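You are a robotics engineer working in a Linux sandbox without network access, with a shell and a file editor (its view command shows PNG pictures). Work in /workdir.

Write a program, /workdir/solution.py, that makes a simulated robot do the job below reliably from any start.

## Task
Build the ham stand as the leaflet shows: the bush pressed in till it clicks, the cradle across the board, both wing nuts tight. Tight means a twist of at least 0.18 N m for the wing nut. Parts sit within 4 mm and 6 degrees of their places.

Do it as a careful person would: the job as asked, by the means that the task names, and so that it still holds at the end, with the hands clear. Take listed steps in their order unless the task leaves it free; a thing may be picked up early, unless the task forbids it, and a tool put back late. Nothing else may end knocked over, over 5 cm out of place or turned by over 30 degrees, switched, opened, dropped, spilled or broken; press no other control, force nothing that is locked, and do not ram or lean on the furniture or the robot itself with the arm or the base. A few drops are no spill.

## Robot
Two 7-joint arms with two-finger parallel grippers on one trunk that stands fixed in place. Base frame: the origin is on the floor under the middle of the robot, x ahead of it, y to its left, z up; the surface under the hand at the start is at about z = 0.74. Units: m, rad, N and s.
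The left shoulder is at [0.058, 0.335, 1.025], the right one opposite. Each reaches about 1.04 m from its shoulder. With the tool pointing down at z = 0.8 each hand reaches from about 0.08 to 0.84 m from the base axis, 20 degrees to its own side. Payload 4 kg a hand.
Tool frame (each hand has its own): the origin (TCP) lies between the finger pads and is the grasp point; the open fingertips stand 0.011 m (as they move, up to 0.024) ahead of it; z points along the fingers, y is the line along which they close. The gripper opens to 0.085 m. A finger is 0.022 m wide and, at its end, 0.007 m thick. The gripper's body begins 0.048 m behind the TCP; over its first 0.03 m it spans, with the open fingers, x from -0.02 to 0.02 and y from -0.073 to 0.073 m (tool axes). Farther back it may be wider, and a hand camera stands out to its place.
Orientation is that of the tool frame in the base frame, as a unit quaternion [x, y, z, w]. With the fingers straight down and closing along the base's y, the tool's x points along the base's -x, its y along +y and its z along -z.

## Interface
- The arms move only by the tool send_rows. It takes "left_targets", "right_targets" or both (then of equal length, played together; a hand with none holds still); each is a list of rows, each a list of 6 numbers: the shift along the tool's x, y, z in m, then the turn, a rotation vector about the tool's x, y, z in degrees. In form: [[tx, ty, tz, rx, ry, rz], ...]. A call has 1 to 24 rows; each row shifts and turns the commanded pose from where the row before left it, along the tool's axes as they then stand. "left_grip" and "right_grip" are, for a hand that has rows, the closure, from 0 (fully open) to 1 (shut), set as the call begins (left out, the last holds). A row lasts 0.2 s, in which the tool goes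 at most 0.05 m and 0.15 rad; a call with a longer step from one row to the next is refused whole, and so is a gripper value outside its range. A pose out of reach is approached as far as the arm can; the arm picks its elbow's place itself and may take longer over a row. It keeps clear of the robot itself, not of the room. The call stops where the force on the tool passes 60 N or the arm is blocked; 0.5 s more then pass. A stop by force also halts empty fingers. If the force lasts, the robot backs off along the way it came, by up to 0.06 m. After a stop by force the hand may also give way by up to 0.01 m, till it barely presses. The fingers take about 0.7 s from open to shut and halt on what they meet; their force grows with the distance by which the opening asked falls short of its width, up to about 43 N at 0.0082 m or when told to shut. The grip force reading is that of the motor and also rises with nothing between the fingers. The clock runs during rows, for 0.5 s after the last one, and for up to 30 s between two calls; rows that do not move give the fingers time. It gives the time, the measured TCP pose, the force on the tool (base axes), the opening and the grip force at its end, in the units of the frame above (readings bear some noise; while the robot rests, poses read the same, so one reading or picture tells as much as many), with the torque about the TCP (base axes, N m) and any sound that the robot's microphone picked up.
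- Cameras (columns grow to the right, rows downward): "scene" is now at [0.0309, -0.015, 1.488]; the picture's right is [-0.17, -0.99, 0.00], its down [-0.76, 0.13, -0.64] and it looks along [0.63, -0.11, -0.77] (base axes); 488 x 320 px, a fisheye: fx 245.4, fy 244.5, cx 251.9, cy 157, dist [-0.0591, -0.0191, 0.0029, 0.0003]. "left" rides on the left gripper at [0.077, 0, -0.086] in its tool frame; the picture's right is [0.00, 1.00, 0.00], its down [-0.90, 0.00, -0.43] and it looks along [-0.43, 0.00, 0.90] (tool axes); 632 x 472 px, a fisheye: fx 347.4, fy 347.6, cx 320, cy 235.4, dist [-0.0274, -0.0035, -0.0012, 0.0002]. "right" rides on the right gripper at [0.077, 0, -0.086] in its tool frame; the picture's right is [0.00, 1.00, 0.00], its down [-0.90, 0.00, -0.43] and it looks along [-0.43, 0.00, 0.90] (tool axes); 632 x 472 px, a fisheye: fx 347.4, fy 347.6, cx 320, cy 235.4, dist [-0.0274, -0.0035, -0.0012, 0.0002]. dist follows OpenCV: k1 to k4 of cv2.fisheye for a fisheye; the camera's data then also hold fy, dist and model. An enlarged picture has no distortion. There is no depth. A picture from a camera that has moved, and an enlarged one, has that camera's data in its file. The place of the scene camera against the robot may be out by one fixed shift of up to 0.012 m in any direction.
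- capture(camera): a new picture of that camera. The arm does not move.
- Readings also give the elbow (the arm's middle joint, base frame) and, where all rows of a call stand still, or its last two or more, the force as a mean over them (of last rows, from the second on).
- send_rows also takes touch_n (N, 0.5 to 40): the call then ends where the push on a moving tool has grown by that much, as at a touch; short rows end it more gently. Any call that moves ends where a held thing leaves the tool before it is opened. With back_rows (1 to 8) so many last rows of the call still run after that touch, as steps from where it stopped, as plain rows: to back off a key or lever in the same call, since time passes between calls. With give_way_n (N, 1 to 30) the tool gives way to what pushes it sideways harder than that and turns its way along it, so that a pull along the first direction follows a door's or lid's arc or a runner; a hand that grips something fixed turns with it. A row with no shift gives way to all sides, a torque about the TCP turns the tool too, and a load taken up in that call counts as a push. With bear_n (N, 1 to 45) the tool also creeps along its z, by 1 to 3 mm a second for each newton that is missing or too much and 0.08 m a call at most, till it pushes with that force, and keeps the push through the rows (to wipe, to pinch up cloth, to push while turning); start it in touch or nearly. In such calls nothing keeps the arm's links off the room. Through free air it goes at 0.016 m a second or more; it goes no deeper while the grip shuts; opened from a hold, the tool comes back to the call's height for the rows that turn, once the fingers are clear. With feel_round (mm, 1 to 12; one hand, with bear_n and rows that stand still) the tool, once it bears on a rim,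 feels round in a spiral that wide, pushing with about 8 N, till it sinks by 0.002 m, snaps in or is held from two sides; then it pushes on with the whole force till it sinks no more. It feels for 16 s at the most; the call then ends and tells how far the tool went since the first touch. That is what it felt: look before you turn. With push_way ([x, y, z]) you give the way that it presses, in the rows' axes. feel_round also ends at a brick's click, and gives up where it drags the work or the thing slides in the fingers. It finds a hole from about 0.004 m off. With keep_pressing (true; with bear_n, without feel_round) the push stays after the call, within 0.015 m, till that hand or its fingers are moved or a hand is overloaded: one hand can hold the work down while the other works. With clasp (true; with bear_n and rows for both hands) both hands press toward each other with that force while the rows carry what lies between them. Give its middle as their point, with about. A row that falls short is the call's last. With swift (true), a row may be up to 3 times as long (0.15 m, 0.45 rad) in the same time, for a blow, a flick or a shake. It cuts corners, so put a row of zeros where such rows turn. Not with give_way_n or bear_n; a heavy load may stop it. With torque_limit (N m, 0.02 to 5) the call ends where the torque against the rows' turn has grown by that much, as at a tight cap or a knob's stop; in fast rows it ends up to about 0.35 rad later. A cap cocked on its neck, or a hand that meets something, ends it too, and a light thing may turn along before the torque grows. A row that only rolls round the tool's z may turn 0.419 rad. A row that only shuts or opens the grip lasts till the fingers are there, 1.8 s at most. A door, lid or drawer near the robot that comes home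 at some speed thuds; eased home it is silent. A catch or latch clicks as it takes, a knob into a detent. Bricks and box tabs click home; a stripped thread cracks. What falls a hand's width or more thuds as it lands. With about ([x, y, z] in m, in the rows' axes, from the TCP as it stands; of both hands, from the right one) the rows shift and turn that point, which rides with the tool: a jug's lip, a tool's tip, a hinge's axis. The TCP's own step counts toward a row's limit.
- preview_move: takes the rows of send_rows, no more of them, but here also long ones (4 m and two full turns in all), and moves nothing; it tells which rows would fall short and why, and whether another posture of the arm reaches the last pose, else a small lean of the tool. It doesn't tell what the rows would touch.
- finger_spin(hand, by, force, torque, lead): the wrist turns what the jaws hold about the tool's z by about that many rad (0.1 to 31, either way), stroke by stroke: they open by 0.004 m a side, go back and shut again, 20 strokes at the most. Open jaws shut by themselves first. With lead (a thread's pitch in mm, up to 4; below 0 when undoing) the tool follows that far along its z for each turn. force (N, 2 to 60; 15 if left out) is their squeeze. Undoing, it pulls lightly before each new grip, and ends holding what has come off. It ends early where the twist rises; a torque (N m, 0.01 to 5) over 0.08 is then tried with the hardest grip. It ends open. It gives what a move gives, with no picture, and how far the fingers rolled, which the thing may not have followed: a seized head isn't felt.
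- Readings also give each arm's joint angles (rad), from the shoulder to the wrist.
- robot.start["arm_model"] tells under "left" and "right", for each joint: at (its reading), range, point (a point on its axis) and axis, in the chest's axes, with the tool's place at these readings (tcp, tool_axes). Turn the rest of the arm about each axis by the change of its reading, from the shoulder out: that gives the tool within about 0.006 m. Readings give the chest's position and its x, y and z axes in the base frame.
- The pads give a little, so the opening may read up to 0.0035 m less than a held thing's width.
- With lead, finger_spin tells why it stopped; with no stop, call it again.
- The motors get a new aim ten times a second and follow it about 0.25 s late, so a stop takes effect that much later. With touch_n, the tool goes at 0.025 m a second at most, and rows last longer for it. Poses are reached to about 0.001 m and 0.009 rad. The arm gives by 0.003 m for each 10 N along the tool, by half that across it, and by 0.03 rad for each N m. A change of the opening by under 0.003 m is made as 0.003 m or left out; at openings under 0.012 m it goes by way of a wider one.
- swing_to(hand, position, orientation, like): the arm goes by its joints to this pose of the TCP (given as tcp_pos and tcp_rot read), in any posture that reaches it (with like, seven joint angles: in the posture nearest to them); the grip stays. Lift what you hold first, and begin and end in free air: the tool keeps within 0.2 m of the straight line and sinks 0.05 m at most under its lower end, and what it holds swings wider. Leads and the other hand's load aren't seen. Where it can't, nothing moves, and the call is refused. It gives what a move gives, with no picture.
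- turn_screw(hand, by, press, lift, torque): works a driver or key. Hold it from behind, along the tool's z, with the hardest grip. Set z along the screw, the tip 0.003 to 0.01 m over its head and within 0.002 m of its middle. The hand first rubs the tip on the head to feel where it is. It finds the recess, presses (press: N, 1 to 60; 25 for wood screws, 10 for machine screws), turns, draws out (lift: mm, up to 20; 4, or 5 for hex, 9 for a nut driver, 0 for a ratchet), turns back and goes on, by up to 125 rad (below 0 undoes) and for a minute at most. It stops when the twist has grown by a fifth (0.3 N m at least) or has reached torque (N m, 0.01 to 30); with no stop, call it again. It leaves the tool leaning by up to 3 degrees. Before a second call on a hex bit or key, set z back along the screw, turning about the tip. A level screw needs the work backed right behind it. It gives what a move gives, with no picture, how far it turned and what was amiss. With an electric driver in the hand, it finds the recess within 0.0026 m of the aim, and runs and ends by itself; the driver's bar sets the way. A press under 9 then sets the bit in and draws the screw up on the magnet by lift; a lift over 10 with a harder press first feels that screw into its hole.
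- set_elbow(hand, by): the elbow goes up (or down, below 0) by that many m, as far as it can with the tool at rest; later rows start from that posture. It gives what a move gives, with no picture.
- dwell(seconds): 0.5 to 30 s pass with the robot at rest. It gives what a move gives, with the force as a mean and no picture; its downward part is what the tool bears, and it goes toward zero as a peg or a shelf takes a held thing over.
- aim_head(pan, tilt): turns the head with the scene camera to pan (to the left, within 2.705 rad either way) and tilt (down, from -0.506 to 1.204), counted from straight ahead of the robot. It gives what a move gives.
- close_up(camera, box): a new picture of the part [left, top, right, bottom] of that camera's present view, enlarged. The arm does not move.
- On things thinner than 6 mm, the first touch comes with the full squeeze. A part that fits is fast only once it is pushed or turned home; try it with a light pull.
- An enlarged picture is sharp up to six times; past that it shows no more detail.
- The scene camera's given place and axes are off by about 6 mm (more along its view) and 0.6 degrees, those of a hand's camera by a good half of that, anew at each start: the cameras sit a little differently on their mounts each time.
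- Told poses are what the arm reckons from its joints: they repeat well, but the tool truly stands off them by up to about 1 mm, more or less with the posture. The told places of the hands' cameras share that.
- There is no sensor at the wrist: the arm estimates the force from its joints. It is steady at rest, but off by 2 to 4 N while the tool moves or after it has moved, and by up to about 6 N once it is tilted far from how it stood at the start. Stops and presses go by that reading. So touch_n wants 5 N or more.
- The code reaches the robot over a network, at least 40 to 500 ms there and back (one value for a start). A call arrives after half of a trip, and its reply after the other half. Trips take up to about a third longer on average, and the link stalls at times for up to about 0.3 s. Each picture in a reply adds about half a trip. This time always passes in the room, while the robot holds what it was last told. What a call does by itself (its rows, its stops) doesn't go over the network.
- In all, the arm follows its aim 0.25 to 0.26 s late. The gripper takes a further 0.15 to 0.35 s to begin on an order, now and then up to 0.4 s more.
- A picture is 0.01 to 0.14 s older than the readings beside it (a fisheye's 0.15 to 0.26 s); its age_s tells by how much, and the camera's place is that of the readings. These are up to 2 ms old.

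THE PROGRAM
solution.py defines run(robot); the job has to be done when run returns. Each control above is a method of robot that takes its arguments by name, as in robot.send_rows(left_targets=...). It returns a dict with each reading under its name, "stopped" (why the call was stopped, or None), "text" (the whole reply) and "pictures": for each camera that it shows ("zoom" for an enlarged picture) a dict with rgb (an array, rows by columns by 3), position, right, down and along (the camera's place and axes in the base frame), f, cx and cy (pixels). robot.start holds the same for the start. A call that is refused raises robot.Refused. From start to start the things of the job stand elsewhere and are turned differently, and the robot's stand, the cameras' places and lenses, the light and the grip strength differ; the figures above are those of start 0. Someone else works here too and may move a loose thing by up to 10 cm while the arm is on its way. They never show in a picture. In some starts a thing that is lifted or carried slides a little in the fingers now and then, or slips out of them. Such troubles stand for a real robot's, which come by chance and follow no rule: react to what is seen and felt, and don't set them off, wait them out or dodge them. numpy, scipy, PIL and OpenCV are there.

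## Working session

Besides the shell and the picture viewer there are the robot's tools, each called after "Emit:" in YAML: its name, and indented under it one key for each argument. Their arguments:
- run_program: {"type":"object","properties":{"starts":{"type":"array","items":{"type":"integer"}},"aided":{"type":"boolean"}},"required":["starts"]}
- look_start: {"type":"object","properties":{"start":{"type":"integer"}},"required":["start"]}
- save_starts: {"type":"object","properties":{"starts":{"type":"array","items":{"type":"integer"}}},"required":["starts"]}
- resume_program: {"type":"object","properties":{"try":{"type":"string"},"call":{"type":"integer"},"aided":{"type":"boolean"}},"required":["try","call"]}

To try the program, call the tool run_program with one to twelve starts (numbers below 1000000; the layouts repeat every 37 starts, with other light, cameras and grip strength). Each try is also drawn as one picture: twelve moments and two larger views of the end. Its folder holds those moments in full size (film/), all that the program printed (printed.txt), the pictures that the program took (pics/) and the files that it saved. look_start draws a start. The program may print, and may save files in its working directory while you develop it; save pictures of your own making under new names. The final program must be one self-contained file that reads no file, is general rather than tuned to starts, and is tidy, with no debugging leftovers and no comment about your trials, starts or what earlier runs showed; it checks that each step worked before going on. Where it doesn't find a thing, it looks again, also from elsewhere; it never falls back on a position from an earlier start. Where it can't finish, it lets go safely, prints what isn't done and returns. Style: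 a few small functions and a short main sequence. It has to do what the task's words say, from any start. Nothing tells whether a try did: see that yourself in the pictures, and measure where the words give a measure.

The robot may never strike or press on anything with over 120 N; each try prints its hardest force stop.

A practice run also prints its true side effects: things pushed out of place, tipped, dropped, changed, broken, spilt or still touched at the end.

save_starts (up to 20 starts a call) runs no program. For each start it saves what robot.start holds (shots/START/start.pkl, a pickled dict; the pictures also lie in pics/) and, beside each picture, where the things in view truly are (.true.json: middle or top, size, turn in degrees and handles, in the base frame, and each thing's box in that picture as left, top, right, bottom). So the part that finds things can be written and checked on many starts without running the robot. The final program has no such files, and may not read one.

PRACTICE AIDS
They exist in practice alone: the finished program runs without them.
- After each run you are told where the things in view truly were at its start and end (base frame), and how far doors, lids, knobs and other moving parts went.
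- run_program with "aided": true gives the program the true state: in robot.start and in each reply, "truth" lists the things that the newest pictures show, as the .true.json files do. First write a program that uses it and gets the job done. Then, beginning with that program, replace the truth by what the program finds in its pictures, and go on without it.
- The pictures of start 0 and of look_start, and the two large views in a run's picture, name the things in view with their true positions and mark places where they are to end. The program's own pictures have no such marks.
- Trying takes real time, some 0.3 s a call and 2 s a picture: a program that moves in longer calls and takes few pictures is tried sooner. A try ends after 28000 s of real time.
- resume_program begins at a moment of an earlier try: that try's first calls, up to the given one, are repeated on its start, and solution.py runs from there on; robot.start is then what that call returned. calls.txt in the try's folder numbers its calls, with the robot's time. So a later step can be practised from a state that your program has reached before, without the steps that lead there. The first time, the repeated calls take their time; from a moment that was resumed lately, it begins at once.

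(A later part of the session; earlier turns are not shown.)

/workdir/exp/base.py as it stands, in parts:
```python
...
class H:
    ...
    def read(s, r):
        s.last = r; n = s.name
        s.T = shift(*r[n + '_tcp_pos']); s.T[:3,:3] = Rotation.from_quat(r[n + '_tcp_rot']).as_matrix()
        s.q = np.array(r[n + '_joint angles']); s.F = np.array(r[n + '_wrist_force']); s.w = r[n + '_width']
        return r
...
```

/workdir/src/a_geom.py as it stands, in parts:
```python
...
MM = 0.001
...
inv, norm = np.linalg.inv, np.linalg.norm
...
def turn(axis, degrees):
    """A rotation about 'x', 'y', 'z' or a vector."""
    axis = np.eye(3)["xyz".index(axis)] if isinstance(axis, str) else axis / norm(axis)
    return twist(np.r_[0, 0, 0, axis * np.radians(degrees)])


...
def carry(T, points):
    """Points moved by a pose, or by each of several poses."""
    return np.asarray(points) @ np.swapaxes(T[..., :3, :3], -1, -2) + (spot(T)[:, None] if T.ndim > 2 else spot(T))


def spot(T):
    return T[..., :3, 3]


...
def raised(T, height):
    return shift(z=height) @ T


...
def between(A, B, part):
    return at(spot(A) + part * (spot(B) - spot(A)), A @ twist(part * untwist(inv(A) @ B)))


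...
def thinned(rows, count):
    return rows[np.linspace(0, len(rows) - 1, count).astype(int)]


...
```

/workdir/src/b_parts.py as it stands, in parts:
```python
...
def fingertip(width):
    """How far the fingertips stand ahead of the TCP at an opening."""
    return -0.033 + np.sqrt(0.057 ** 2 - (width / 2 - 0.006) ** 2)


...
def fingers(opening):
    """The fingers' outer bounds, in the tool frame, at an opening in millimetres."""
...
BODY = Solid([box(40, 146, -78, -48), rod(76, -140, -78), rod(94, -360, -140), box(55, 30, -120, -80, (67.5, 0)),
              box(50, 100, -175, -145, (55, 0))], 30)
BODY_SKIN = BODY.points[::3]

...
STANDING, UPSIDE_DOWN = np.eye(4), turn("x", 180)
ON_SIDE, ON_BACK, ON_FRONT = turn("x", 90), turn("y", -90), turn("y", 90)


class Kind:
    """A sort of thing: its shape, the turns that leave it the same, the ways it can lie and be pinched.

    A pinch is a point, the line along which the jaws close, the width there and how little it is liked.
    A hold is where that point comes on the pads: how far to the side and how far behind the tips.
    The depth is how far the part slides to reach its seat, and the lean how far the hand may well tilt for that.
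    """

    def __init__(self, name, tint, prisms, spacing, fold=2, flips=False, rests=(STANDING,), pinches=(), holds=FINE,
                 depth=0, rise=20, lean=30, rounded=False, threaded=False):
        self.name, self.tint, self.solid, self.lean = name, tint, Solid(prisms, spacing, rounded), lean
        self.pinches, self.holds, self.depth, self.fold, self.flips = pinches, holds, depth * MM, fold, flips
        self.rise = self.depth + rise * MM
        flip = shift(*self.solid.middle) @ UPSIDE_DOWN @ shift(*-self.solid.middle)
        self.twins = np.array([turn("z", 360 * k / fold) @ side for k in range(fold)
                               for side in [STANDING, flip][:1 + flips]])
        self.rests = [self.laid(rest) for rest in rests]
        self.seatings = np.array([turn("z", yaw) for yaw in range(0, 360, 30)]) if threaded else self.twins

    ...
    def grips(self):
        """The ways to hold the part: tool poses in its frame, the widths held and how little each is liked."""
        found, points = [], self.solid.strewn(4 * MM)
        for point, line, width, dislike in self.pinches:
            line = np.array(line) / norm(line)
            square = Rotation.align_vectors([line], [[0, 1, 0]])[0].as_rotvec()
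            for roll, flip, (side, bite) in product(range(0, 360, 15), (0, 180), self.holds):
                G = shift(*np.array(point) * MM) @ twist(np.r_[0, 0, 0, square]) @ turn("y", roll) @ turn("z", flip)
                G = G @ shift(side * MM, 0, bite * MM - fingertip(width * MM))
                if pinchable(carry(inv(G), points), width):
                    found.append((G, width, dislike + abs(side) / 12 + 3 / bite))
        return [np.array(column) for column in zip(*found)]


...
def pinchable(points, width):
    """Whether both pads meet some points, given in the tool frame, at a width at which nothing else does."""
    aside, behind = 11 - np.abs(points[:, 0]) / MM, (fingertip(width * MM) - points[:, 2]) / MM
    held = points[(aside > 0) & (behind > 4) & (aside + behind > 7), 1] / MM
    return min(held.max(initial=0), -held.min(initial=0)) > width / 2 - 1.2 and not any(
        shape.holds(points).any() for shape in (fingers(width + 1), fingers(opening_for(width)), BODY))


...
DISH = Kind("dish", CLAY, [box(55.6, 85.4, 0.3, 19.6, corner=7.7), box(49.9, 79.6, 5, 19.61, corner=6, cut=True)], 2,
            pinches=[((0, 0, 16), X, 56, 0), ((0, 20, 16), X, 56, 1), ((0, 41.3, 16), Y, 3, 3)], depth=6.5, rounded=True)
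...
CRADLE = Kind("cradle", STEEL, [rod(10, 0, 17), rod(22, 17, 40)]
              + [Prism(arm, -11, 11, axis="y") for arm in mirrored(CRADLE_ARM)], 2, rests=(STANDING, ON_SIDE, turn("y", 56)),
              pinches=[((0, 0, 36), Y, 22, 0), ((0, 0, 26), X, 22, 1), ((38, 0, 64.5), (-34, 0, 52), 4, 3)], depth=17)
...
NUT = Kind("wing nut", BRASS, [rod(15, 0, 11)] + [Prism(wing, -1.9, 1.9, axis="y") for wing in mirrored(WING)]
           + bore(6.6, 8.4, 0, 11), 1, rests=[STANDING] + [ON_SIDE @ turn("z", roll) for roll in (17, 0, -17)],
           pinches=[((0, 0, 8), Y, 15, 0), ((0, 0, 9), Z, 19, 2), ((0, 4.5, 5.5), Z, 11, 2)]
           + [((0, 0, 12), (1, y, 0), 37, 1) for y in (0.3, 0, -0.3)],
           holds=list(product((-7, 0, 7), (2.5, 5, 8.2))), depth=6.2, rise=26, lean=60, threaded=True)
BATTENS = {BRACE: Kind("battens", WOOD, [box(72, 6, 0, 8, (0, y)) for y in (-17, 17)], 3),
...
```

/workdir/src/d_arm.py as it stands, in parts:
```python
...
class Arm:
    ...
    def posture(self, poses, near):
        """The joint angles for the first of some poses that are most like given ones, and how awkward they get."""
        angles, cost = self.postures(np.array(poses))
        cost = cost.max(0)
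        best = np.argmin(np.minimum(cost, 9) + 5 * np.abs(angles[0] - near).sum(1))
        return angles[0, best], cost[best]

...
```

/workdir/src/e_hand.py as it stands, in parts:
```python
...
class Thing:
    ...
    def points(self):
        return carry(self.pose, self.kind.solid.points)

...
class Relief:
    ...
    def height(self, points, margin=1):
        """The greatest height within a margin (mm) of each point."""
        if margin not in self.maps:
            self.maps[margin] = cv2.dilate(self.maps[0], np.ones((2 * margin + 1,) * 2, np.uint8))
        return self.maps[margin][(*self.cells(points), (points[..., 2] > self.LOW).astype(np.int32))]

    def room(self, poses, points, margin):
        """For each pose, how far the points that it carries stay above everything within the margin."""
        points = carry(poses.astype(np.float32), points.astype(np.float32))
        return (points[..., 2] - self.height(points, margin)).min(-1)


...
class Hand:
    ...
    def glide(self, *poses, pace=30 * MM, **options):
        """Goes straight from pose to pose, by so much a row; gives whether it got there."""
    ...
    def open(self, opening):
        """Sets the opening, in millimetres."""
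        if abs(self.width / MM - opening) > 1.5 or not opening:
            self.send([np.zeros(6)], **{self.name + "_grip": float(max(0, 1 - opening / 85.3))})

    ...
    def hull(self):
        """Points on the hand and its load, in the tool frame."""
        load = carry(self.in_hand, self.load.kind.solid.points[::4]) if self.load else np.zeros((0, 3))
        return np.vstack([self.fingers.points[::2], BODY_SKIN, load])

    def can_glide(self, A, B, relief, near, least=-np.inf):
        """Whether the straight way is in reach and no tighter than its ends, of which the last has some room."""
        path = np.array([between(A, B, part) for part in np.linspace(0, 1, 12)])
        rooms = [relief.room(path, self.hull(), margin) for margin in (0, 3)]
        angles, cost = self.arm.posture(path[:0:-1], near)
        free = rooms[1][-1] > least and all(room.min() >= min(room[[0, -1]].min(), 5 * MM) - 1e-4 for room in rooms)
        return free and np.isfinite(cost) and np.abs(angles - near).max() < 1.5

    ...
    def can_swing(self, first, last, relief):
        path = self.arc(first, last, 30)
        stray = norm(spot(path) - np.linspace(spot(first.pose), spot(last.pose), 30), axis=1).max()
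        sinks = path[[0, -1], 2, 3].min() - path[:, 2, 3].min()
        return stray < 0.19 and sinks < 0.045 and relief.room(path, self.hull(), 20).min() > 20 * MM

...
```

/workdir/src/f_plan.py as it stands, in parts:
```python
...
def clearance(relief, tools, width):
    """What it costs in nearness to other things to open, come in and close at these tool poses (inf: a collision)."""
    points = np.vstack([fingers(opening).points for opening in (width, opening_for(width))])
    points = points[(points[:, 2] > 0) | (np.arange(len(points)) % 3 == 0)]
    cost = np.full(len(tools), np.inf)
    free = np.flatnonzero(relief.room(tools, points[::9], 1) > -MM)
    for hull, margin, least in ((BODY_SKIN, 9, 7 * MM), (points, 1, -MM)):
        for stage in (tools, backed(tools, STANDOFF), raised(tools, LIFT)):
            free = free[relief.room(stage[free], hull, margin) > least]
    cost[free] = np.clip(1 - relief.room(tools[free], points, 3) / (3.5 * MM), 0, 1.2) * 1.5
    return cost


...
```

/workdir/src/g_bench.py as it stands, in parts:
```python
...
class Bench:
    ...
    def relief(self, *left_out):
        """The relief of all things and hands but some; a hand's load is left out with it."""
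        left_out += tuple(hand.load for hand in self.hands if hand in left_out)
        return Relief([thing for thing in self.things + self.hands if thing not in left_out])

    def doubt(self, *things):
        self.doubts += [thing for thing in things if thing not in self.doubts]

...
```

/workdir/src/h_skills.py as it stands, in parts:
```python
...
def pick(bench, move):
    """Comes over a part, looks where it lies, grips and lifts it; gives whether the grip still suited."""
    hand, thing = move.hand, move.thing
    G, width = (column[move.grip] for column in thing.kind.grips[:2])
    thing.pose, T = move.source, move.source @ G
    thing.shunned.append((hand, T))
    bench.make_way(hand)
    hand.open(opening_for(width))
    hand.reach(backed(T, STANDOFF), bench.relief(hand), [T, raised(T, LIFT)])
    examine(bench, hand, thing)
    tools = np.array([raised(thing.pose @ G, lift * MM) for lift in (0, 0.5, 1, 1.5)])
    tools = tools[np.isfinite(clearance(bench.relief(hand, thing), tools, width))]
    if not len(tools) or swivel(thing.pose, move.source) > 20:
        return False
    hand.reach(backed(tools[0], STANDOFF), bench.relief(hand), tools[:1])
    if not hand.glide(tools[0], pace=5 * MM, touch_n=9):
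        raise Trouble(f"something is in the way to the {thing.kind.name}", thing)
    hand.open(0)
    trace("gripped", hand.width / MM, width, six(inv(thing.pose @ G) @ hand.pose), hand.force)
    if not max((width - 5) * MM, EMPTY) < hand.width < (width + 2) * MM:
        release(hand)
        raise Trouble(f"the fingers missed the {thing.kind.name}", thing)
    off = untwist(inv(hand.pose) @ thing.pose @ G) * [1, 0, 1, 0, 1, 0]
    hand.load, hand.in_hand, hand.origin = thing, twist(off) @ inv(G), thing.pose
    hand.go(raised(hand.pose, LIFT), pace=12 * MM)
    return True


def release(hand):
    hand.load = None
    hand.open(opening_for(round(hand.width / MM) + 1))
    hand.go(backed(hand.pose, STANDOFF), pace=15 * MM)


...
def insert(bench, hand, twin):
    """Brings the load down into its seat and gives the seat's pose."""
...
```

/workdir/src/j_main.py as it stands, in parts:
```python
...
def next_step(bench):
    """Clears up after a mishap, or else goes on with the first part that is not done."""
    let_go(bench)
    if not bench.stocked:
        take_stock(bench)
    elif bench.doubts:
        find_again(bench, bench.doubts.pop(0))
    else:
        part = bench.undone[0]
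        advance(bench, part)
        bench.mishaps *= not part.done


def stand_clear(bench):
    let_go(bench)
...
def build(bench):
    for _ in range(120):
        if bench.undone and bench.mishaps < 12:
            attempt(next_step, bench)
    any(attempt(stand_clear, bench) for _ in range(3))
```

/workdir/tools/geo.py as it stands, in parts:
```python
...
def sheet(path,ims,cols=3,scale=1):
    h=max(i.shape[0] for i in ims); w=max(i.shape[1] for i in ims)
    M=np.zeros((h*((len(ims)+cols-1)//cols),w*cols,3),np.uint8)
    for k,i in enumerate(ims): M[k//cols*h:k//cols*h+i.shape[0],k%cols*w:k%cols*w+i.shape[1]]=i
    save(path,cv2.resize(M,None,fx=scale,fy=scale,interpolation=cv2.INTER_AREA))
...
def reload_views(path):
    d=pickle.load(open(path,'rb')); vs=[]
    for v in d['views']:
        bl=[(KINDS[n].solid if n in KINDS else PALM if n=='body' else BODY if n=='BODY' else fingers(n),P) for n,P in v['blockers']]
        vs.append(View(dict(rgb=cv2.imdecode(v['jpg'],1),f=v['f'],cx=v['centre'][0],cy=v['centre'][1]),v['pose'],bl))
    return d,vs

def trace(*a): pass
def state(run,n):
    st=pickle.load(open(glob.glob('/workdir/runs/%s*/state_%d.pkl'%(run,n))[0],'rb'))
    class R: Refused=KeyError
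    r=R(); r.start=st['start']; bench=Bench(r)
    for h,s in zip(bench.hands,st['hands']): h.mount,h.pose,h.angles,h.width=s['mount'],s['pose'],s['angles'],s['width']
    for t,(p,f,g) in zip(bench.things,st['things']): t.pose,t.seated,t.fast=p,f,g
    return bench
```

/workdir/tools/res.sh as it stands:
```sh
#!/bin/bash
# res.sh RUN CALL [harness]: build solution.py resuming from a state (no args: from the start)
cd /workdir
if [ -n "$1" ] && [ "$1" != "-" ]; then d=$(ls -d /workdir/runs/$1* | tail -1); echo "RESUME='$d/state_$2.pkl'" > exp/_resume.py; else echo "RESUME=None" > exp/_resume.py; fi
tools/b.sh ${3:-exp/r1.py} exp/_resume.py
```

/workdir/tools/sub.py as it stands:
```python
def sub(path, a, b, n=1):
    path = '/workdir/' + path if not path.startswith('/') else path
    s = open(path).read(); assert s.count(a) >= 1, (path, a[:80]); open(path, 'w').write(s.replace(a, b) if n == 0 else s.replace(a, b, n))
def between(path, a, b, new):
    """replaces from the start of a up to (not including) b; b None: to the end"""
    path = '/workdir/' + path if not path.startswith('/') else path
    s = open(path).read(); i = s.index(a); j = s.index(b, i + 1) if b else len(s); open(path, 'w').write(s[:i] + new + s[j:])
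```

```bash
cd /workdir && grep -a '^\[7\(4[2-9]\|5[0-9]\|6[0-5]\) ' runs/038_start12/log.txt | grep -v measure | cut -c1-230; sed -n 748,764p runs/038_start12/calls.txt | cut -c1-100; echo; grep -a '^\[\(73[5-9]\|74[0-9]\|75[0-7]\|78[7-9]\|79[0-9]\|80[0-9]\|81[0-9]\|82[01]\) ' runs/038_start11/log.txt | grep -v 'swing\|vantage' | cut -c1-170
```

```text
[742 1446s] STATE wing nut ['676', '560'] cpu 240
[742 1446s] plan wing nut right 37 1371 True 7.36 60.00 30.00
[742 1446s] swing right [ 0.63  0.94  0.04  1.08 -0.04  1.12 -2.15] [ 0.3   0.15 -0.    1.94  1.5  -0.45  0.  ]
[743 1465s] swing right [ 0.24  0.15 -0.07  1.94  1.51 -0.44 -0.01] [ 0.08  0.97 -0.    1.78  1.71 -1.06 -0.44]
[746 1470s]    SOUND ['heard: pop']
[747 1471s]    SOUND ['heard: snap']
[754 1491s] gripped 37.70 37 [ 0.67 -0.22 -0.99 -0.04  0.16 -0.13] [-1.  -1.3  1.6]
[755 1492s] swing right [ 0.14  1.02 -0.05  1.76  1.63 -0.99 -0.41] [ 0.78  0.85  1.01  0.53  1.96 -1.63  0.88]
[755 1492s] REFUSED swing_to it found no way there; nothing moved
[757 1499s] arc [ 0.6   0.76  0.19  0.52  2.65 -1.49  0.73] [-0.33 -0.05  1.23 -0.07  0.29  0.11] None
[760 1502s] v189 load wing nut match 0.92 moved [-0.05 -0.16  0.22] [0.01 0.18 0.01] at [ 630.6  153.4 1008.8] (np.float32(0.9203841), np.float32(144.66676)) (np.float32(0.92572135), np.float32(144.57335))
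[760 1502s] vantage left 4.79 [-0.07  0.18  0.14] [-0.25  0.7  -0.67]
[761 1505s] swing left [-0.24  0.14  0.05  1.57 -0.01  1.42  0.29] [-0.2   0.42  0.    1.32 -0.75  1.35 -1.57]
748 1471.4 s close_up
749 1472.8 s send_rows
750 1474.0 s dwell
751 1474.2 s close_up
752 1486.0 s send_rows
753 1488.7 s send_rows
754 1490.7 s send_rows
755 1492.0 s send_rows
756 1498.0 s send_rows
757 1499.3 s send_rows
758 1501.0 s send_rows
759 1502.2 s dwell
760 1502.4 s close_up
761 1505.2 s send_rows
762 1511.5 s swing_to
763 1512.8 s send_rows
764 1514.0 s dwell

[735 1334s] v175 nut wing nut match 0.94 moved [ 0.23 -1.3  -0.16] [0.05 0.02 0.46] at [719.9 204.  971.8]
[735 1334s] v176 bar bar match 1.00 moved [ 0.5  -0.8   0.32] [0.87 0.08 0.86] at [674.9 203.6 962.8] 0.99
[735 1334s] STATE wing nut ['671', '574'] cpu 217
[735 1334s] plan wing nut right 37 888 True 11.03 0.00 90.00
[743 1356s] v177 measure wing nut match 0.93 moved [0.84 2.71 2.23] [-11.12  12.05   0.8 ] at [ 523.6 -219.4  752.5]
[743 1356s] v178 measure wing nut match 0.93 moved [0.83 2.71 2.2 ] [-23.02  24.14   0.82] at [ 523.6 -219.4  752.5]
[743 1356s] v179 measure wing nut match 0.94 moved [0.84 2.68 2.22] [0.   0.   0.88] at [ 523.6 -219.4  752.6]
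[743 1356s] v180 measure wing nut match 0.34 moved [-11.16  -7.44  -0.98] [-0.    0.   -1.45] at [ 498.2 -215.3  749.4]
[743 1356s] v181 measure wing nut match 0.32 moved [-7.59 -4.13 -0.86] [-0.    0.    4.93] at [ 501.  -212.8  749.5]
[743 1356s] v182 measure wing nut match 0.34 moved [-11.23  -7.55  -0.79] [ 0.    0.   -1.23] at [ 498.1 -215.5  749.6]
[746 1372s] gripped 25.10 37 [-0.32  0.23 -0.31 -0.11 -0.04 -0.02] [-0.5  1.   2.5]
[748 1375s] TROUBLE the fingers missed the wing nut
[757 1390s] v183 measure wing nut match 0.89 moved [-5.12 -6.23 -0.82] [ 23.98 -22.99   3.21] at [ 518.9 -225.2  751.8]
[757 1390s] v184 measure wing nut match 0.90 moved [-5.12 -6.24 -0.8 ] [ 11.9  -11.31   3.13] at [ 518.9 -225.3  751.8]
[757 1390s] v185 measure wing nut match 0.90 moved [-5.09 -6.24 -0.79] [-0.01  0.01  3.3 ] at [ 518.9 -225.3  751.8]
[757 1390s] v186 measure wing nut match 0.47 moved [  1.42 -12.07  -0.93] [0.   0.   4.11] at [ 510.8 -218.   751.7]
[757 1390s] v187 measure wing nut match 0.48 moved [  1.38 -12.07  -0.93] [0.   0.   3.93] at [ 510.8 -218.   751.7]
[757 1390s] v188 measure wing nut match 0.54 moved [  1.47 -12.04  -0.96] [0.  0.  4.4] at [ 510.9 -218.   751.6]
[757 1390s] STATE wing nut ['671', '574'] cpu 245
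[757 1390s] plan wing nut right 11 499 False 18.01 13.00 30.00
[787 1465s] v196 measure wing nut match 0.90 moved [ 0.69 -2.23 -0.59] [13.47  8.21  0.57] at [517.2  22.6 748.8]
[787 1465s] v197 measure wing nut match 0.91 moved [ 0.74 -2.23 -0.5 ] [-0.    0.    0.32] at [517.3  22.6 748.8]
[787 1465s] v198 measure wing nut match 0.90 moved [ 0.69 -2.21 -0.59] [28.48 16.59  0.61] at [517.2  22.6 748.7]
[787 1465s] v199 measure wing nut match 0.53 moved [-6.71 -6.54 -0.52] [-0.    0.    0.15] at [526.8  28.1 748.7]
[787 1465s] v200 measure wing nut match 0.53 moved [-6.72 -6.52 -0.53] [-0.    0.    0.01] at [526.8  28.1 748.7]
[787 1465s] v201 measure wing nut match 0.53 moved [-6.7  -6.56 -0.53] [-0.    0.    0.35] at [526.8  28.1 748.7]
[787 1465s] STATE wing nut ['671', '574'] cpu 272
[787 1465s] plan wing nut left 37 1403 True 6.38 0.30 90.00
[797 1491s] v202 measure wing nut match 0.92 moved [-0.09  0.21 -0.19] [-0.    0.   -0.15] at [517.1  22.8 748.5]
[797 1491s] v203 measure wing nut match 0.91 moved [-0.13  0.19 -0.3 ] [13.84  8.44  0.07] at [517.1  22.7 748.4]
[797 1491s] v204 measure wing nut match 0.92 moved [-0.16  0.17 -0.36] [28.07 17.03  0.31] at [517.1  22.7 748.4]
[797 1491s] v205 measure wing nut match 0.55 moved [-7.5  -4.12 -0.16] [ 0.   -0.   -0.26] at [526.6  28.3 748.5]
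[797 1491s] v206 measure wing nut match 0.56 moved [-7.5  -4.11 -0.14] [ 0.   -0.   -0.27] at [526.6  28.4 748.5]
[797 1491s] v207 measure wing nut match 0.54 moved [-7.5  -4.12 -0.16] [ 0.   -0.   -0.18] at [526.6  28.4 748.5]
[800 1509s] gripped 0.00 37 [-0.2  -0.12 -0.91 -0.05 -0.05 -0.35] [0.2 1.6 2.8]
[802 1512s] TROUBLE the fingers missed the wing nut
[804 1520s] arc [ 1.64  1.04  0.27  1.5   0.84  1.35 -2.47] [-0.2  -0.76 -0.85 -0.4   0.08  0.21] None
[811 1526s] v208 measure wing nut match 0.29 moved [-12.77  -9.1   -0.65] [ 0.   -0.    1.68] at [504.5  13.4 747.8]
[811 1526s] v209 measure wing nut match 0.27 moved [-11.    -6.34  -2.75] [ 0.   -0.    1.12] at [506.2  16.3 745.7]
[811 1526s] v210 measure wing nut match 0.32 moved [-11.89  -8.91  -1.23] [ 0.   -0.    0.78] at [505.3  13.8 747.3]
[811 1526s] v211 measure wing nut match 0.28 moved [ -7.5   -0.35 -13.21] [ 0.   -0.    2.92] at [526.3  32.8 735.3]
[811 1526s] v212 measure wing nut match 0.26 moved [ -8.82  -0.38 -13.1 ] [ 0.   -0.   -4.23] at [525.6  31.7 735.4]
[811 1526s] v213 measure wing nut match 0.23 moved [ -4.91 -10.48  -2.49] [ 0.   -0.    5.26] at [528.6  23.  746. ]
[816 1550s] worth wing nut 0.534793 [504.29  12.   744.28]
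[818 1557s] v214 measure wing nut match 0.82 moved [ 0.1  -0.46 -5.68] [ 0.38 -0.08 -0.46] at [504.4  11.6 738.6]
[818 1557s] cand wing nut 0.8194019 0.5 [504.41  11.6  748.39]
[821 1560s] v215 measure wing nut match 0.81 moved [-0.24  0.13  0.29] [-0.    0.   -0.84] at [504.2  11.7 738.9]
[821 1560s] ground 0.80561936 0.29 -1.12 False
[821 1560s] STATE wing nut ['671', '574'] cpu 305
[821 1560s] plan wing nut left 15 220 True 1.97 0.00 0.00
```

```bash
cd /workdir && cat > /tmp/t1.py <<'E'
exec(open('/workdir/tools/geo.py').read())
g, w, d = NUT.grips
for i in (888, 1403, 1371):
    P = carry(inv(g[i]), np.array([[18.8, 0, 11.8], [-18.8, 0, 11.8]]) * MM) / MM
    print(i, w[i], 'contact side', P[:,0], 'bite', fingertip(w[i] * MM) / MM - P[:,2], 'nut z in tool', inv(g[i])[:3, 2].round(2), 'dislike %.2f' % d[i])
bench = state('038_start12', 742); hand = bench.hands[1]
print(hand.arm.lengths, [(t.kind.name, t.middle) for t in bench.parts if t.kind in (CRADLE, NUT)])
import glob
for f in sorted(glob.glob('/workdir/runs/038_start12/v18[3-8].pkl'))[:1]:
    dd, vs = reload_views(f)
    for v in vs:
        T = v.blockers[0][1]; print(T)
        rel = bench.relief(hand); pts = carry(T, BODY.points); gap = pts[:,2] - rel.height(pts, 9); print('gap', gap.min(), BODY.points[gap.argmin()], pts[gap.argmin()])
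    sheet('/workdir/view/a.png', [v.rgb for v in vs], cols=2, scale=0.6)
E
python3 /tmp/t1.py; sed -n 742,748p runs/038_start12/calls.txt | cut -c1-100; ls runs/038_start12/film
```

```text
888 37 contact side [-6.8 -6.8] bite [2.5 2.5] nut z in tool [-1. -0.  0.] dislike 2.78
1403 37 contact side [-0.2 -0.2] bite [ 2.798 13.602] nut z in tool [ 1. -0. -0.] dislike 1.37
1371 37 contact side [-11.578  -2.222] bite [ 5.326 10.728] nut z in tool [-0.5  -0.   -0.87] dislike 1.95
[0.421 0.314 0.31 ] [('cradle', array([ 0.673, -0.103,  0.796])), ('wing nut', array([0.72 , 0.156, 0.981])), ('wing nut', array([0.526, 0.032, 0.747]))]
[[-0.003  1.     0.004  0.569]
 [ 0.496 -0.002  0.868 -0.023]
 [ 0.868  0.005 -0.496  0.796]
 [ 0.     0.     0.     1.   ]]
gap -0.01655801585576988 [-0.02   0.073 -0.063] [ 0.642 -0.088  0.81 ]
[[-0.003  1.     0.008  0.481]
 [ 0.503 -0.005  0.864 -0.022]
 [ 0.864  0.006 -0.503  0.795]
 [ 0.     0.     0.     1.   ]]
gap 0.06149360269790749 [-0.02  -0.058 -0.048] [ 0.423 -0.074  0.801]
742 1446.6 s close_up
743 1464.9 s swing_to
744 1467.9 s swing_to
745 1468.8 s send_rows
746 1470.1 s send_rows
747 1471.2 s dwell
748 1471.4 s close_up
00_0s.png
01_35s.png
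02_97s.png
03_160s.png
04_270s.png
05_415s.png
06_579s.png
07_757s.png
08_939s.png
09_1157s.png
10_1430s.png
11_1759s.png
```

```bash
cd /workdir && python3 - <<'E'
import sys; sys.path.insert(0,'tools')
from sub import sub
sub('src/a_geom.py', '''(55, 0))], 30)
BODY_SKIN = BODY.points[::3]''', '''(55, 0))], 12)
BODY_SKIN = BODY.points[~BODY.normals.any(1) | (np.arange(len(BODY.points)) % 5 == 0)]''')
sub('src/e_hand.py', '''        """Points on the hand and its load, in the tool frame."""
        load = carry(self.in_hand, self.load.kind.solid.points[::4]) if self.load else np.zeros((0, 3))
        return np.vstack([self.fingers.points[::2], BODY_SKIN, load])
''', '''        """Points on the hand and its load, in the tool frame."""
        load = carry(self.in_hand, self.load.kind.solid.points[::3]) if self.load else np.zeros((0, 3))
        return np.vstack([self.fingers.points, BODY_SKIN, load])
''')
sub('src/e_hand.py', '''        path = np.array([between(A, B, part) for part in np.linspace(0, 1, 12)])
        rooms = [relief.room(path, self.hull(), margin) for margin in (0, 3)]
        angles, cost = self.arm.posture(path[:0:-1], near)
        free = rooms[1][-1] > least and all(room.min() >= min(room[[0, -1]].min(), 5 * MM) - 1e-4 for room in rooms)
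''', '''        path = np.array([between(A, B, part) for part in np.linspace(0, 1, int(norm(spot(B) - spot(A)) / (10 * MM)) + 9)])
        rooms = [relief.room(path, hull, margin) for hull, margin in ((self.hull(), 0), (self.hull(), 3), (BODY_SKIN, 9))]
        angles, cost = self.arm.posture(thinned(path[:0:-1], 8), near)
        free = all(room[-1] > least and room.min() >= min(room[[0, -1]].min(), 5 * MM) - 1e-4 for room in rooms)
''')
sub('src/e_hand.py', 'relief.room(path, self.hull(), 20).min() > 20 * MM', 'relief.room(path, self.hull()[::2], 20).min() > 20 * MM')
sub('src/f_plan.py', '''    free = np.flatnonzero(relief.room(tools, points[::9], 1) > -MM)
''', '''    free = np.flatnonzero(relief.room(tools, np.vstack([points, BODY_SKIN])[::11], 1) > -MM)
''')
sub('src/b_parts.py', 'holds=list(product((-7, 0, 7), (2.5, 5, 8.2)))', 'holds=list(product((-7, 0, 7), (4.5, 6.2, 8.2)))')
sub('src/h_skills.py', '''    tools = np.array([raised(thing.pose @ G, lift * MM) for lift in (0, 0.5, 1, 1.5)])
    tools = tools[np.isfinite(clearance(bench.relief(hand, thing), tools, width))]
''', '''    around, tools = bench.relief(hand, thing), np.array([raised(thing.pose @ G, lift * MM) for lift in (0, 0.5, 1, 1.5)])
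    tools = tools[np.isfinite(clearance(around, tools, width))]
''')
sub('src/h_skills.py', '''    hand.open(0)
    trace("gripped"''', '''    if around.room(tools[:1], fingers(width).points, 1)[0] < 1.5 * MM:
        feel_ground(hand)
    hand.open(0)
    trace("gripped"''')
sub('src/h_skills.py', '''def release(hand):''', '''def feel_ground(hand):
    """Brings the fingertips right down to the ground, for a part that hardly stands over it."""
    trace("ground?", hand.pose[2, 3] / MM)
    if not hand.glide(raised(hand.pose, -5 * MM), pace=0.8 * MM, touch_n=5):
        trace("ground!", hand.pose[2, 3] / MM, hand.force)
        hand.glide(raised(hand.pose, MM))
    trace("ground.", hand.pose[2, 3] / MM, hand.force)


def release(hand):''')
sub('src/j_main.py', '''        bench.mishaps *= not part.done
''', '''        bench.mishaps *= not part.done
        if not bench.undone:
            bench.doubt(*(part for part in bench.parts if part.kind in (DISH, CRADLE)))
''')
sub('src/j_main.py', 'if bench.undone and bench.mishaps < 12:', 'if (bench.undone or bench.doubts) and bench.mishaps < 12:')
E
python3 -c "
exec(open('/workdir/tools/geo.py').read()); print(len(BODY_SKIN), len(fingers(40).points))"
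(timeout 570 python3 tools/mock.py 0 1 2 3 4 5 6 7 8 9 > /tmp/m1.txt 2>&1 &); timeout 570 python3 tools/mock.py 10 11 12 13 14 15 16 17 18 19 | cut -c1-200; cut -c1-200 /tmp/m1.txt
```

```text
148 396
start 10 [0.725 0.02  0.767]
  wing nut  77s cpu 3 |  right 37 1403 True 6.8 0.3 90.0 | WEAK fork left 15.0
  total 864 s, cpu 40
start 11 [0.675 0.07  0.767]
  total 961 s, cpu 34
start 12 [0.675 0.02  0.767]
  total 928 s, cpu 33
start 13 [0.625 0.07  0.767]
  total 1038 s, cpu 34
start 14 [ 0.625 -0.03   0.767]
  total 914 s, cpu 31
start 15 [0.725 0.12  0.767]
  total 979 s, cpu 33
start 16 [0.575 0.02  0.767]
  total 903 s, cpu 33
start 17 [0.625 0.17  0.767]
  total 928 s, cpu 28
start 18 [0.675 0.07  0.767]
  total 1018 s, cpu 34
start 19 [0.725 0.12  0.767]
  total 909 s, cpu 26
start 0 [0.725 0.07  0.767]
  total 950 s, cpu 42
start 1 [0.575 0.07  0.767]
  total 992 s, cpu 35
start 2 [ 0.575 -0.03   0.767]
  total 847 s, cpu 30
start 3 [0.675 0.02  0.767]
  total 888 s, cpu 26
start 4 [0.625 0.07  0.767]
  wing nut  71s cpu 2 |  left 37 1304 True 7.1 60.0 30.0 | WEAK wing nut [0.06 0.17]
  total 1026 s, cpu 36
start 5 [0.625 0.17  0.767]
  total 937 s, cpu 28
start 6 [0.575 0.12  0.767]
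  total 945 s, cpu 33
start 7 [0.675 0.02  0.767]
  total 900 s, cpu 30
start 8 [0.575 0.17  0.767]
  total 912 s, cpu 33
start 9 [0.625 0.02  0.767]
  total 878 s, cpu 31Traceback (most recent call last):
  File "<stdin>", line 3, in <module>
  File "/workdir/tools/sub.py", line 3, in sub
    s = open(path).read(); assert s.count(a) >= 1, (path, a[:80]); open(path, 'w').write(s.replace(a, b) if n == 0 else s.replace(a, b, n))
                                  ^^^^^^^^^^^^^^^
AssertionError: ('/workdir/src/a_geom.py', '(55, 0))], 30)\nBODY_SKIN = BODY.points[::3]')
```

```bash
cd /workdir && grep -n -B2 -A2 'BODY_SKIN =' src/*.py; cat > /tmp/e4.py <<'E'
import sys; sys.path.insert(0,'tools')
from sub import sub
sub('src/b_parts.py', '''(55, 0))], 30)
BODY_SKIN = BODY.points[::3]''', '''(55, 0))], 12)
BODY_SKIN = BODY.points[~BODY.normals.any(1) | (np.arange(len(BODY.points)) % 5 == 0)]''')
sub('src/e_hand.py', '''self.load.kind.solid.points[::4]) if self.load else np.zeros((0, 3))
        return np.vstack([self.fingers.points[::2], BODY_SKIN, load])
''', '''self.load.kind.solid.points[::3]) if self.load else np.zeros((0, 3))
        return np.vstack([self.fingers.points, BODY_SKIN, load])
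''')
sub('src/e_hand.py', '''        path = np.array([between(A, B, part) for part in np.linspace(0, 1, 12)])
        rooms = [relief.room(path, self.hull(), margin) for margin in (0, 3)]
        angles, cost = self.arm.posture(path[:0:-1], near)
        free = rooms[1][-1] > least and all(room.min() >= min(room[[0, -1]].min(), 5 * MM) - 1e-4 for room in rooms)
''', '''        path = np.array([between(A, B, part) for part in np.linspace(0, 1, int(norm(spot(B) - spot(A)) / (10 * MM)) + 9)])
        rooms = [relief.room(path, hull, margin) for hull, margin in ((self.hull(), 0), (self.hull(), 3), (BODY_SKIN, 9))]
        angles, cost = self.arm.posture(thinned(path[:0:-1], 8), near)
        free = all(room[-1] > least and room.min() >= min(room[[0, -1]].min(), 5 * MM) - 1e-4 for room in rooms)
''')
sub('src/e_hand.py', 'relief.room(path, self.hull(), 20).min() > 20 * MM', 'relief.room(path, self.hull()[::2], 20).min() > 20 * MM')
sub('src/f_plan.py', '''    free = np.flatnonzero(relief.room(tools, points[::9], 1) > -MM)
''', '''    free = np.flatnonzero(relief.room(tools, np.vstack([points, BODY_SKIN])[::11], 1) > -MM)
''')
sub('src/b_parts.py', 'holds=list(product((-7, 0, 7), (2.5, 5, 8.2)))', 'holds=list(product((-7, 0, 7), (4.5, 6.2, 8.2)))')
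sub('src/h_skills.py', '''    tools = np.array([raised(thing.pose @ G, lift * MM) for lift in (0, 0.5, 1, 1.5)])
    tools = tools[np.isfinite(clearance(bench.relief(hand, thing), tools, width))]
''', '''    around, tools = bench.relief(hand, thing), np.array([raised(thing.pose @ G, lift * MM) for lift in (0, 0.5, 1, 1.5)])
    tools = tools[np.isfinite(clearance(around, tools, width))]
''')
sub('src/h_skills.py', '''    hand.open(0)
    trace("gripped"''', '''    if around.room(tools[:1], fingers(width).points, 1)[0] < 1.5 * MM:
        feel_ground(hand)
    hand.open(0)
    trace("gripped"''')
sub('src/h_skills.py', '''def release(hand):''', '''def feel_ground(hand):
    """Brings the fingertips right down to the ground, for a part that hardly stands over it."""
    trace("ground?", hand.pose[2, 3] / MM)
    if not hand.glide(raised(hand.pose, -5 * MM), pace=0.8 * MM, touch_n=5):
        trace("ground!", hand.pose[2, 3] / MM, hand.force)
        hand.glide(raised(hand.pose, MM))
    trace("ground.", hand.pose[2, 3] / MM, hand.force)


def release(hand):''')
sub('src/j_main.py', '''        bench.mishaps *= not part.done
''', '''        bench.mishaps *= not part.done
        if not bench.undone:
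            bench.doubt(*(part for part in bench.parts if part.kind in (DISH, CRADLE)))
''')
sub('src/j_main.py', 'if bench.undone and bench.mishaps < 12:', 'if (bench.undone or bench.doubts) and bench.mishaps < 12:')
E
python3 /tmp/e4.py && python3 -c "
exec(open('/workdir/tools/geo.py').read()); print(len(BODY_SKIN), len(fingers(40).points))" && 
{ (timeout 570 python3 tools/mock.py 0 1 2 3 4 5 6 7 8 9 > /tmp/m1.txt 2>&1 &); timeout 570 python3 tools/mock.py 10 11 12 13 14 15 16 17 18 19 | cut -c1-200; sleep 20; cut -c1-200 /tmp/m1.txt; }
```

```text
src/b_parts.py-27-BODY = Solid([box(40, 146, -78, -48), rod(76, -140, -78), rod(94, -360, -140), box(55, 30, -120, -80, (67.5, 0)),
src/b_parts.py-28-              box(50, 100, -175, -145, (55, 0))], 30)
src/b_parts.py:29:BODY_SKIN = BODY.points[::3]
src/b_parts.py-30-
src/b_parts.py-31-
417 396
start 10 [0.725 0.02  0.767]
  wing nut  81s cpu 4 |  right 37 1479 True 6.8 0.3 90.0 | WEAK fork left 15.0
  total 880 s, cpu 48
start 11 [0.675 0.07  0.767]
  total 962 s, cpu 42
start 12 [0.675 0.02  0.767]
  wing nut   0s cpu 4 |  left 15 0 True inf 90.0 180.0 | FAIL Trouble('no hand gets at the wing nut')
  total 819 s, cpu 35
start 13 [0.625 0.07  0.767]
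  total 1028 s, cpu 45
start 14 [ 0.625 -0.03   0.767]
  wing nut  39s cpu 12 |  left 15 0 True inf 90.0 180.0 |  right 15 219 False 1.9 0.0 0.0 |  left 15 0 True inf 90.0 180.0 | FAIL Trouble('no hand gets at the wing nut')
  total 817 s, cpu 41
start 15 [0.725 0.12  0.767]
  total 968 s, cpu 41
start 16 [0.575 0.02  0.767]
  total 892 s, cpu 37
start 17 [0.625 0.17  0.767]
  total 909 s, cpu 35
start 18 [0.675 0.07  0.767]
  total 1004 s, cpu 41
start 19 [0.725 0.12  0.767]
  total 899 s, cpu 31
start 0 [0.725 0.07  0.767]
  total 957 s, cpu 51
start 1 [0.575 0.07  0.767]
  total 974 s, cpu 44
start 2 [ 0.575 -0.03   0.767]
  total 851 s, cpu 36
start 3 [0.675 0.02  0.767]
  total 892 s, cpu 33
start 4 [0.625 0.07  0.767]
  wing nut  75s cpu 3 |  left 37 1368 True 7.1 60.0 30.0 | WEAK wing nut [0.14 0.02]
  total 1009 s, cpu 43
start 5 [0.625 0.17  0.767]
  total 929 s, cpu 35
start 6 [0.575 0.12  0.767]
  total 937 s, cpu 36
start 7 [0.675 0.02  0.767]
  total 913 s, cpu 39
start 8 [0.575 0.17  0.767]
  total 925 s, cpu 40
start 9 [0.625 0.02  0.767]
  total 885 s, cpu 37
```

```bash
cd /workdir && python3 - <<'E'
import sys; sys.path.insert(0,'tools')
from sub import sub
sub('src/b_parts.py', 'holds=list(product((-7, 0, 7), (4.5, 6.2, 8.2)))', 'holds=list(product((-7, 0, 7), (2.5, 5, 8.2)))')
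sub('src/b_parts.py', '(1, y, 0), 37, 1) for y', '(1, y, 0), 37, 1, 5) for y')
sub('src/b_parts.py', '''        for point, line, width, dislike in self.pinches:
''', '''        for point, line, width, dislike, least in self.pinches:
''')
sub('src/b_parts.py', 'if pinchable(carry(inv(G), points), width):', 'if bite >= least and pinchable(carry(inv(G), points), width):')
sub('src/b_parts.py', '''        self.pinches, self.holds, self.depth, self.fold, self.flips = pinches, holds, depth * MM, fold, flips
        self.rise = self.depth + rise * MM
''', '''        self.holds, self.depth, self.rise, self.fold, self.flips = holds, depth * MM, (depth + rise) * MM, fold, flips
        self.pinches = [Pinch(*pinch) for pinch in pinches]
''')
sub('src/b_parts.py', '''ON_SIDE, ON_BACK, ON_FRONT = turn("x", 90), turn("y", -90), turn("y", 90)
''', '''ON_SIDE, ON_BACK, ON_FRONT = turn("x", 90), turn("y", -90), turn("y", 90)
Pinch = namedtuple("Pinch", "point line width dislike least_bite", defaults=[0])
''')
sub('src/b_parts.py', 'how far to the side and how far behind the tips.', 'how far to the side and how far behind the tips (the bite).')
E
(timeout 570 python3 tools/mock.py 4 11 8 > /tmp/m1.txt 2>&1 &); timeout 570 python3 tools/mock.py 12 14 6 | cut -c1-200; sleep 10; cut -c1-200 /tmp/m1.txt; tools/res.sh
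```

```text
start 12 [0.675 0.02  0.767]
  total 941 s, cpu 47
start 14 [ 0.625 -0.03   0.767]
  total 900 s, cpu 36
start 6 [0.575 0.12  0.767]
  total 937 s, cpu 38
start 4 [0.625 0.07  0.767]
  wing nut  73s cpu 2 |  left 37 1120 True 7.1 60.0 30.0 | WEAK wing nut [0.14 0.02]
  total 1022 s, cpu 53
start 11 [0.675 0.07  0.767]
  total 958 s, cpu 39
start 8 [0.575 0.17  0.767]
  total 925 s, cpu 39
```

Emit:
run_program:
  starts: [13,14,15]
  aided: true

```text
start 13: the program ran to its end; ended at 2290 s after 1053 calls; force stops 0; side effects: none; picture: runs/039_start13/film.png
truly, at the start (base frame, m): ham stand board middle [0.625, 0.07, 0.753], turned -90.0 degrees; upright middle [0.57, 0.463, 0.752], turned -90.0 degrees; spacer sleeve middle [0.504, 0.315, 0.759], turned -90.0 degrees; upright middle [0.57, 0.377, 0.752], turned -90.0 degrees; spacer sleeve middle [0.634, 0.314, 0.759], turned -90.0 degrees; brace panel middle [0.545, -0.214, 0.758], turned 132.0 degrees; hoof saddle middle [0.665, -0.208, 0.757], turned -95.0 degrees; clamp bar middle [0.66, -0.276, 0.756], turned -95.0 degrees; hip cradle middle [0.699, -0.326, 0.782], turned -96.0 degrees; drip dish middle [0.535, -0.322, 0.754], turned -5.0 degrees; wing nut middle [0.441, -0.18, 0.751], turned -135.0 degrees; wing nut middle [0.457, -0.259, 0.754], turned -95.0 degrees; swivel bush middle [0.452, -0.326, 0.755], turned -95.0 degrees; green spares tray middle [0.575, -0.267, 0.751], turned -95.0 degrees; green parts tray middle [0.575, 0.399, 0.746], turned -90.0 degrees
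truly, at the end (base frame, m): ham stand board middle [0.625, 0.07, 0.753], turned -90.0 degrees; upright middle [0.667, 0.205, 0.867], turned -91.0 degrees; spacer sleeve middle [0.669, 0.206, 0.948], turned 8.0 degrees; upright middle [0.583, 0.205, 0.867], turned 89.0 degrees; spacer sleeve middle [0.58, 0.205, 0.948], turned -113.0 degrees; brace panel middle [0.625, 0.205, 0.876], turned 90.0 degrees; hoof saddle middle [0.625, 0.205, 0.92], turned -89.0 degrees; clamp bar middle [0.625, 0.205, 0.967], turned 90.0 degrees; hip cradle middle [0.625, -0.055, 0.797], turned -90.0 degrees; drip dish middle [0.626, 0.081, 0.771], turned -90.0 degrees; wing nut middle [0.67, 0.205, 0.981], turned -6.0 degrees; wing nut middle [0.58, 0.205, 0.981], turned 147.0 degrees; swivel bush middle [0.625, -0.055, 0.765], turned -103.0 degrees; green parts tray middle [0.575, 0.399, 0.746], turned -90.0 degrees; green spares tray middle [0.575, -0.267, 0.751], turned -95.0 degrees

start 14: the program ran to its end; ended at 1846 s after 908 calls; force stops 0; side effects: none; picture: runs/039_start14/film.png
truly, at the start (base frame, m): ham stand board middle [0.625, -0.03, 0.753], turned -90.0 degrees; upright middle [0.578, 0.37, 0.752], turned -92.0 degrees; spacer sleeve middle [0.509, 0.224, 0.759], turned -92.0 degrees; upright middle [0.576, 0.284, 0.752], turned -92.0 degrees; spacer sleeve middle [0.639, 0.22, 0.759], turned -92.0 degrees; brace panel middle [0.543, -0.311, 0.758], turned 131.0 degrees; hoof saddle middle [0.662, -0.288, 0.757], turned -87.0 degrees; clamp bar middle [0.665, -0.356, 0.756], turned -87.0 degrees; hip cradle middle [0.738, -0.415, 0.782], turned -60.0 degrees; drip dish middle [0.536, -0.415, 0.754], turned 106.0 degrees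; wing nut middle [0.459, -0.297, 0.754], turned -87.0 degrees; wing nut middle [0.433, -0.371, 0.751], turned 65.0 degrees; swivel bush middle [0.46, -0.464, 0.755], turned 28.0 degrees; green spares tray middle [0.58, -0.358, 0.751], turned -87.0 degrees
truly, at the end (base frame, m): ham stand board middle [0.625, -0.03, 0.753], turned -90.0 degrees; upright middle [0.667, 0.105, 0.867], turned -90.0 degrees; spacer sleeve middle [0.581, 0.104, 0.948], turned 7.0 degrees; upright middle [0.583, 0.105, 0.867], turned 89.0 degrees; spacer sleeve middle [0.67, 0.105, 0.948], turned -11.0 degrees; brace panel middle [0.625, 0.105, 0.876], turned 90.0 degrees; hoof saddle middle [0.625, 0.105, 0.92], turned -89.0 degrees; clamp bar middle [0.625, 0.104, 0.967], turned -89.0 degrees; hip cradle middle [0.625, -0.155, 0.797], turned -90.0 degrees; drip dish middle [0.625, -0.021, 0.771], turned 90.0 degrees; wing nut middle [0.669, 0.105, 0.981], turned 108.0 degrees; wing nut middle [0.581, 0.105, 0.981], turned 172.0 degrees; swivel bush middle [0.625, -0.155, 0.765], turned 23.0 degrees; green spares tray middle [0.58, -0.358, 0.751], turned -87.0 degrees; green parts tray middle [0.582, 0.306, 0.746], turned -92.0 degrees

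start 15: the program ran to its end; ended at 2602 s after 1085 calls; force stops 0; side effects: none; picture: runs/039_start15/film.png
truly, at the start (base frame, m): ham stand board middle [0.725, 0.12, 0.753], turned -90.0 degrees; upright middle [0.652, 0.53, 0.752], turned -85.0 degrees; spacer sleeve middle [0.6, 0.377, 0.759], turned -85.0 degrees; upright middle [0.659, 0.444, 0.752], turned -85.0 degrees; spacer sleeve middle [0.729, 0.388, 0.759], turned -85.0 degrees; brace panel middle [0.64, -0.165, 0.758], turned -42.0 degrees; hoof saddle middle [0.76, -0.149, 0.757], turned -90.0 degrees; clamp bar middle [0.76, -0.217, 0.756], turned -90.0 degrees; hip cradle middle [0.901, -0.262, 0.778], turned -22.0 degrees; drip dish middle [0.64, -0.273, 0.754], turned 0.0 degrees; wing nut middle [0.574, -0.134, 0.751], turned -71.0 degrees; wing nut middle [0.571, -0.2, 0.751], turned 158.0 degrees; swivel bush middle [0.522, -0.276, 0.755], turned 165.0 degrees; green spares tray middle [0.675, -0.215, 0.751], turned -90.0 degrees; green parts tray middle [0.663, 0.467, 0.746], turned -85.0 degrees
truly, at the end (base frame, m): ham stand board middle [0.725, 0.12, 0.753], turned -90.0 degrees; upright middle [0.767, 0.255, 0.867], turned -91.0 degrees; spacer sleeve middle [0.681, 0.254, 0.948], turned 147.0 degrees; upright middle [0.683, 0.254, 0.867], turned 89.0 degrees; spacer sleeve middle [0.77, 0.255, 0.948], turned -67.0 degrees; brace panel middle [0.725, 0.255, 0.876], turned -90.0 degrees; hoof saddle middle [0.725, 0.254, 0.92], turned -89.0 degrees; clamp bar middle [0.725, 0.254, 0.967], turned -89.0 degrees; hip cradle middle [0.725, -0.005, 0.797], turned -91.0 degrees; drip dish middle [0.726, 0.13, 0.771], turned 90.0 degrees; wing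 nut middle [0.68, 0.255, 0.981], turned 80.0 degrees; wing nut middle [0.77, 0.255, 0.981], turned 123.0 degrees; swivel bush middle [0.725, -0.005, 0.765], turned 74.0 degrees; green parts tray middle [0.663, 0.467, 0.746], turned -85.0 degrees
```

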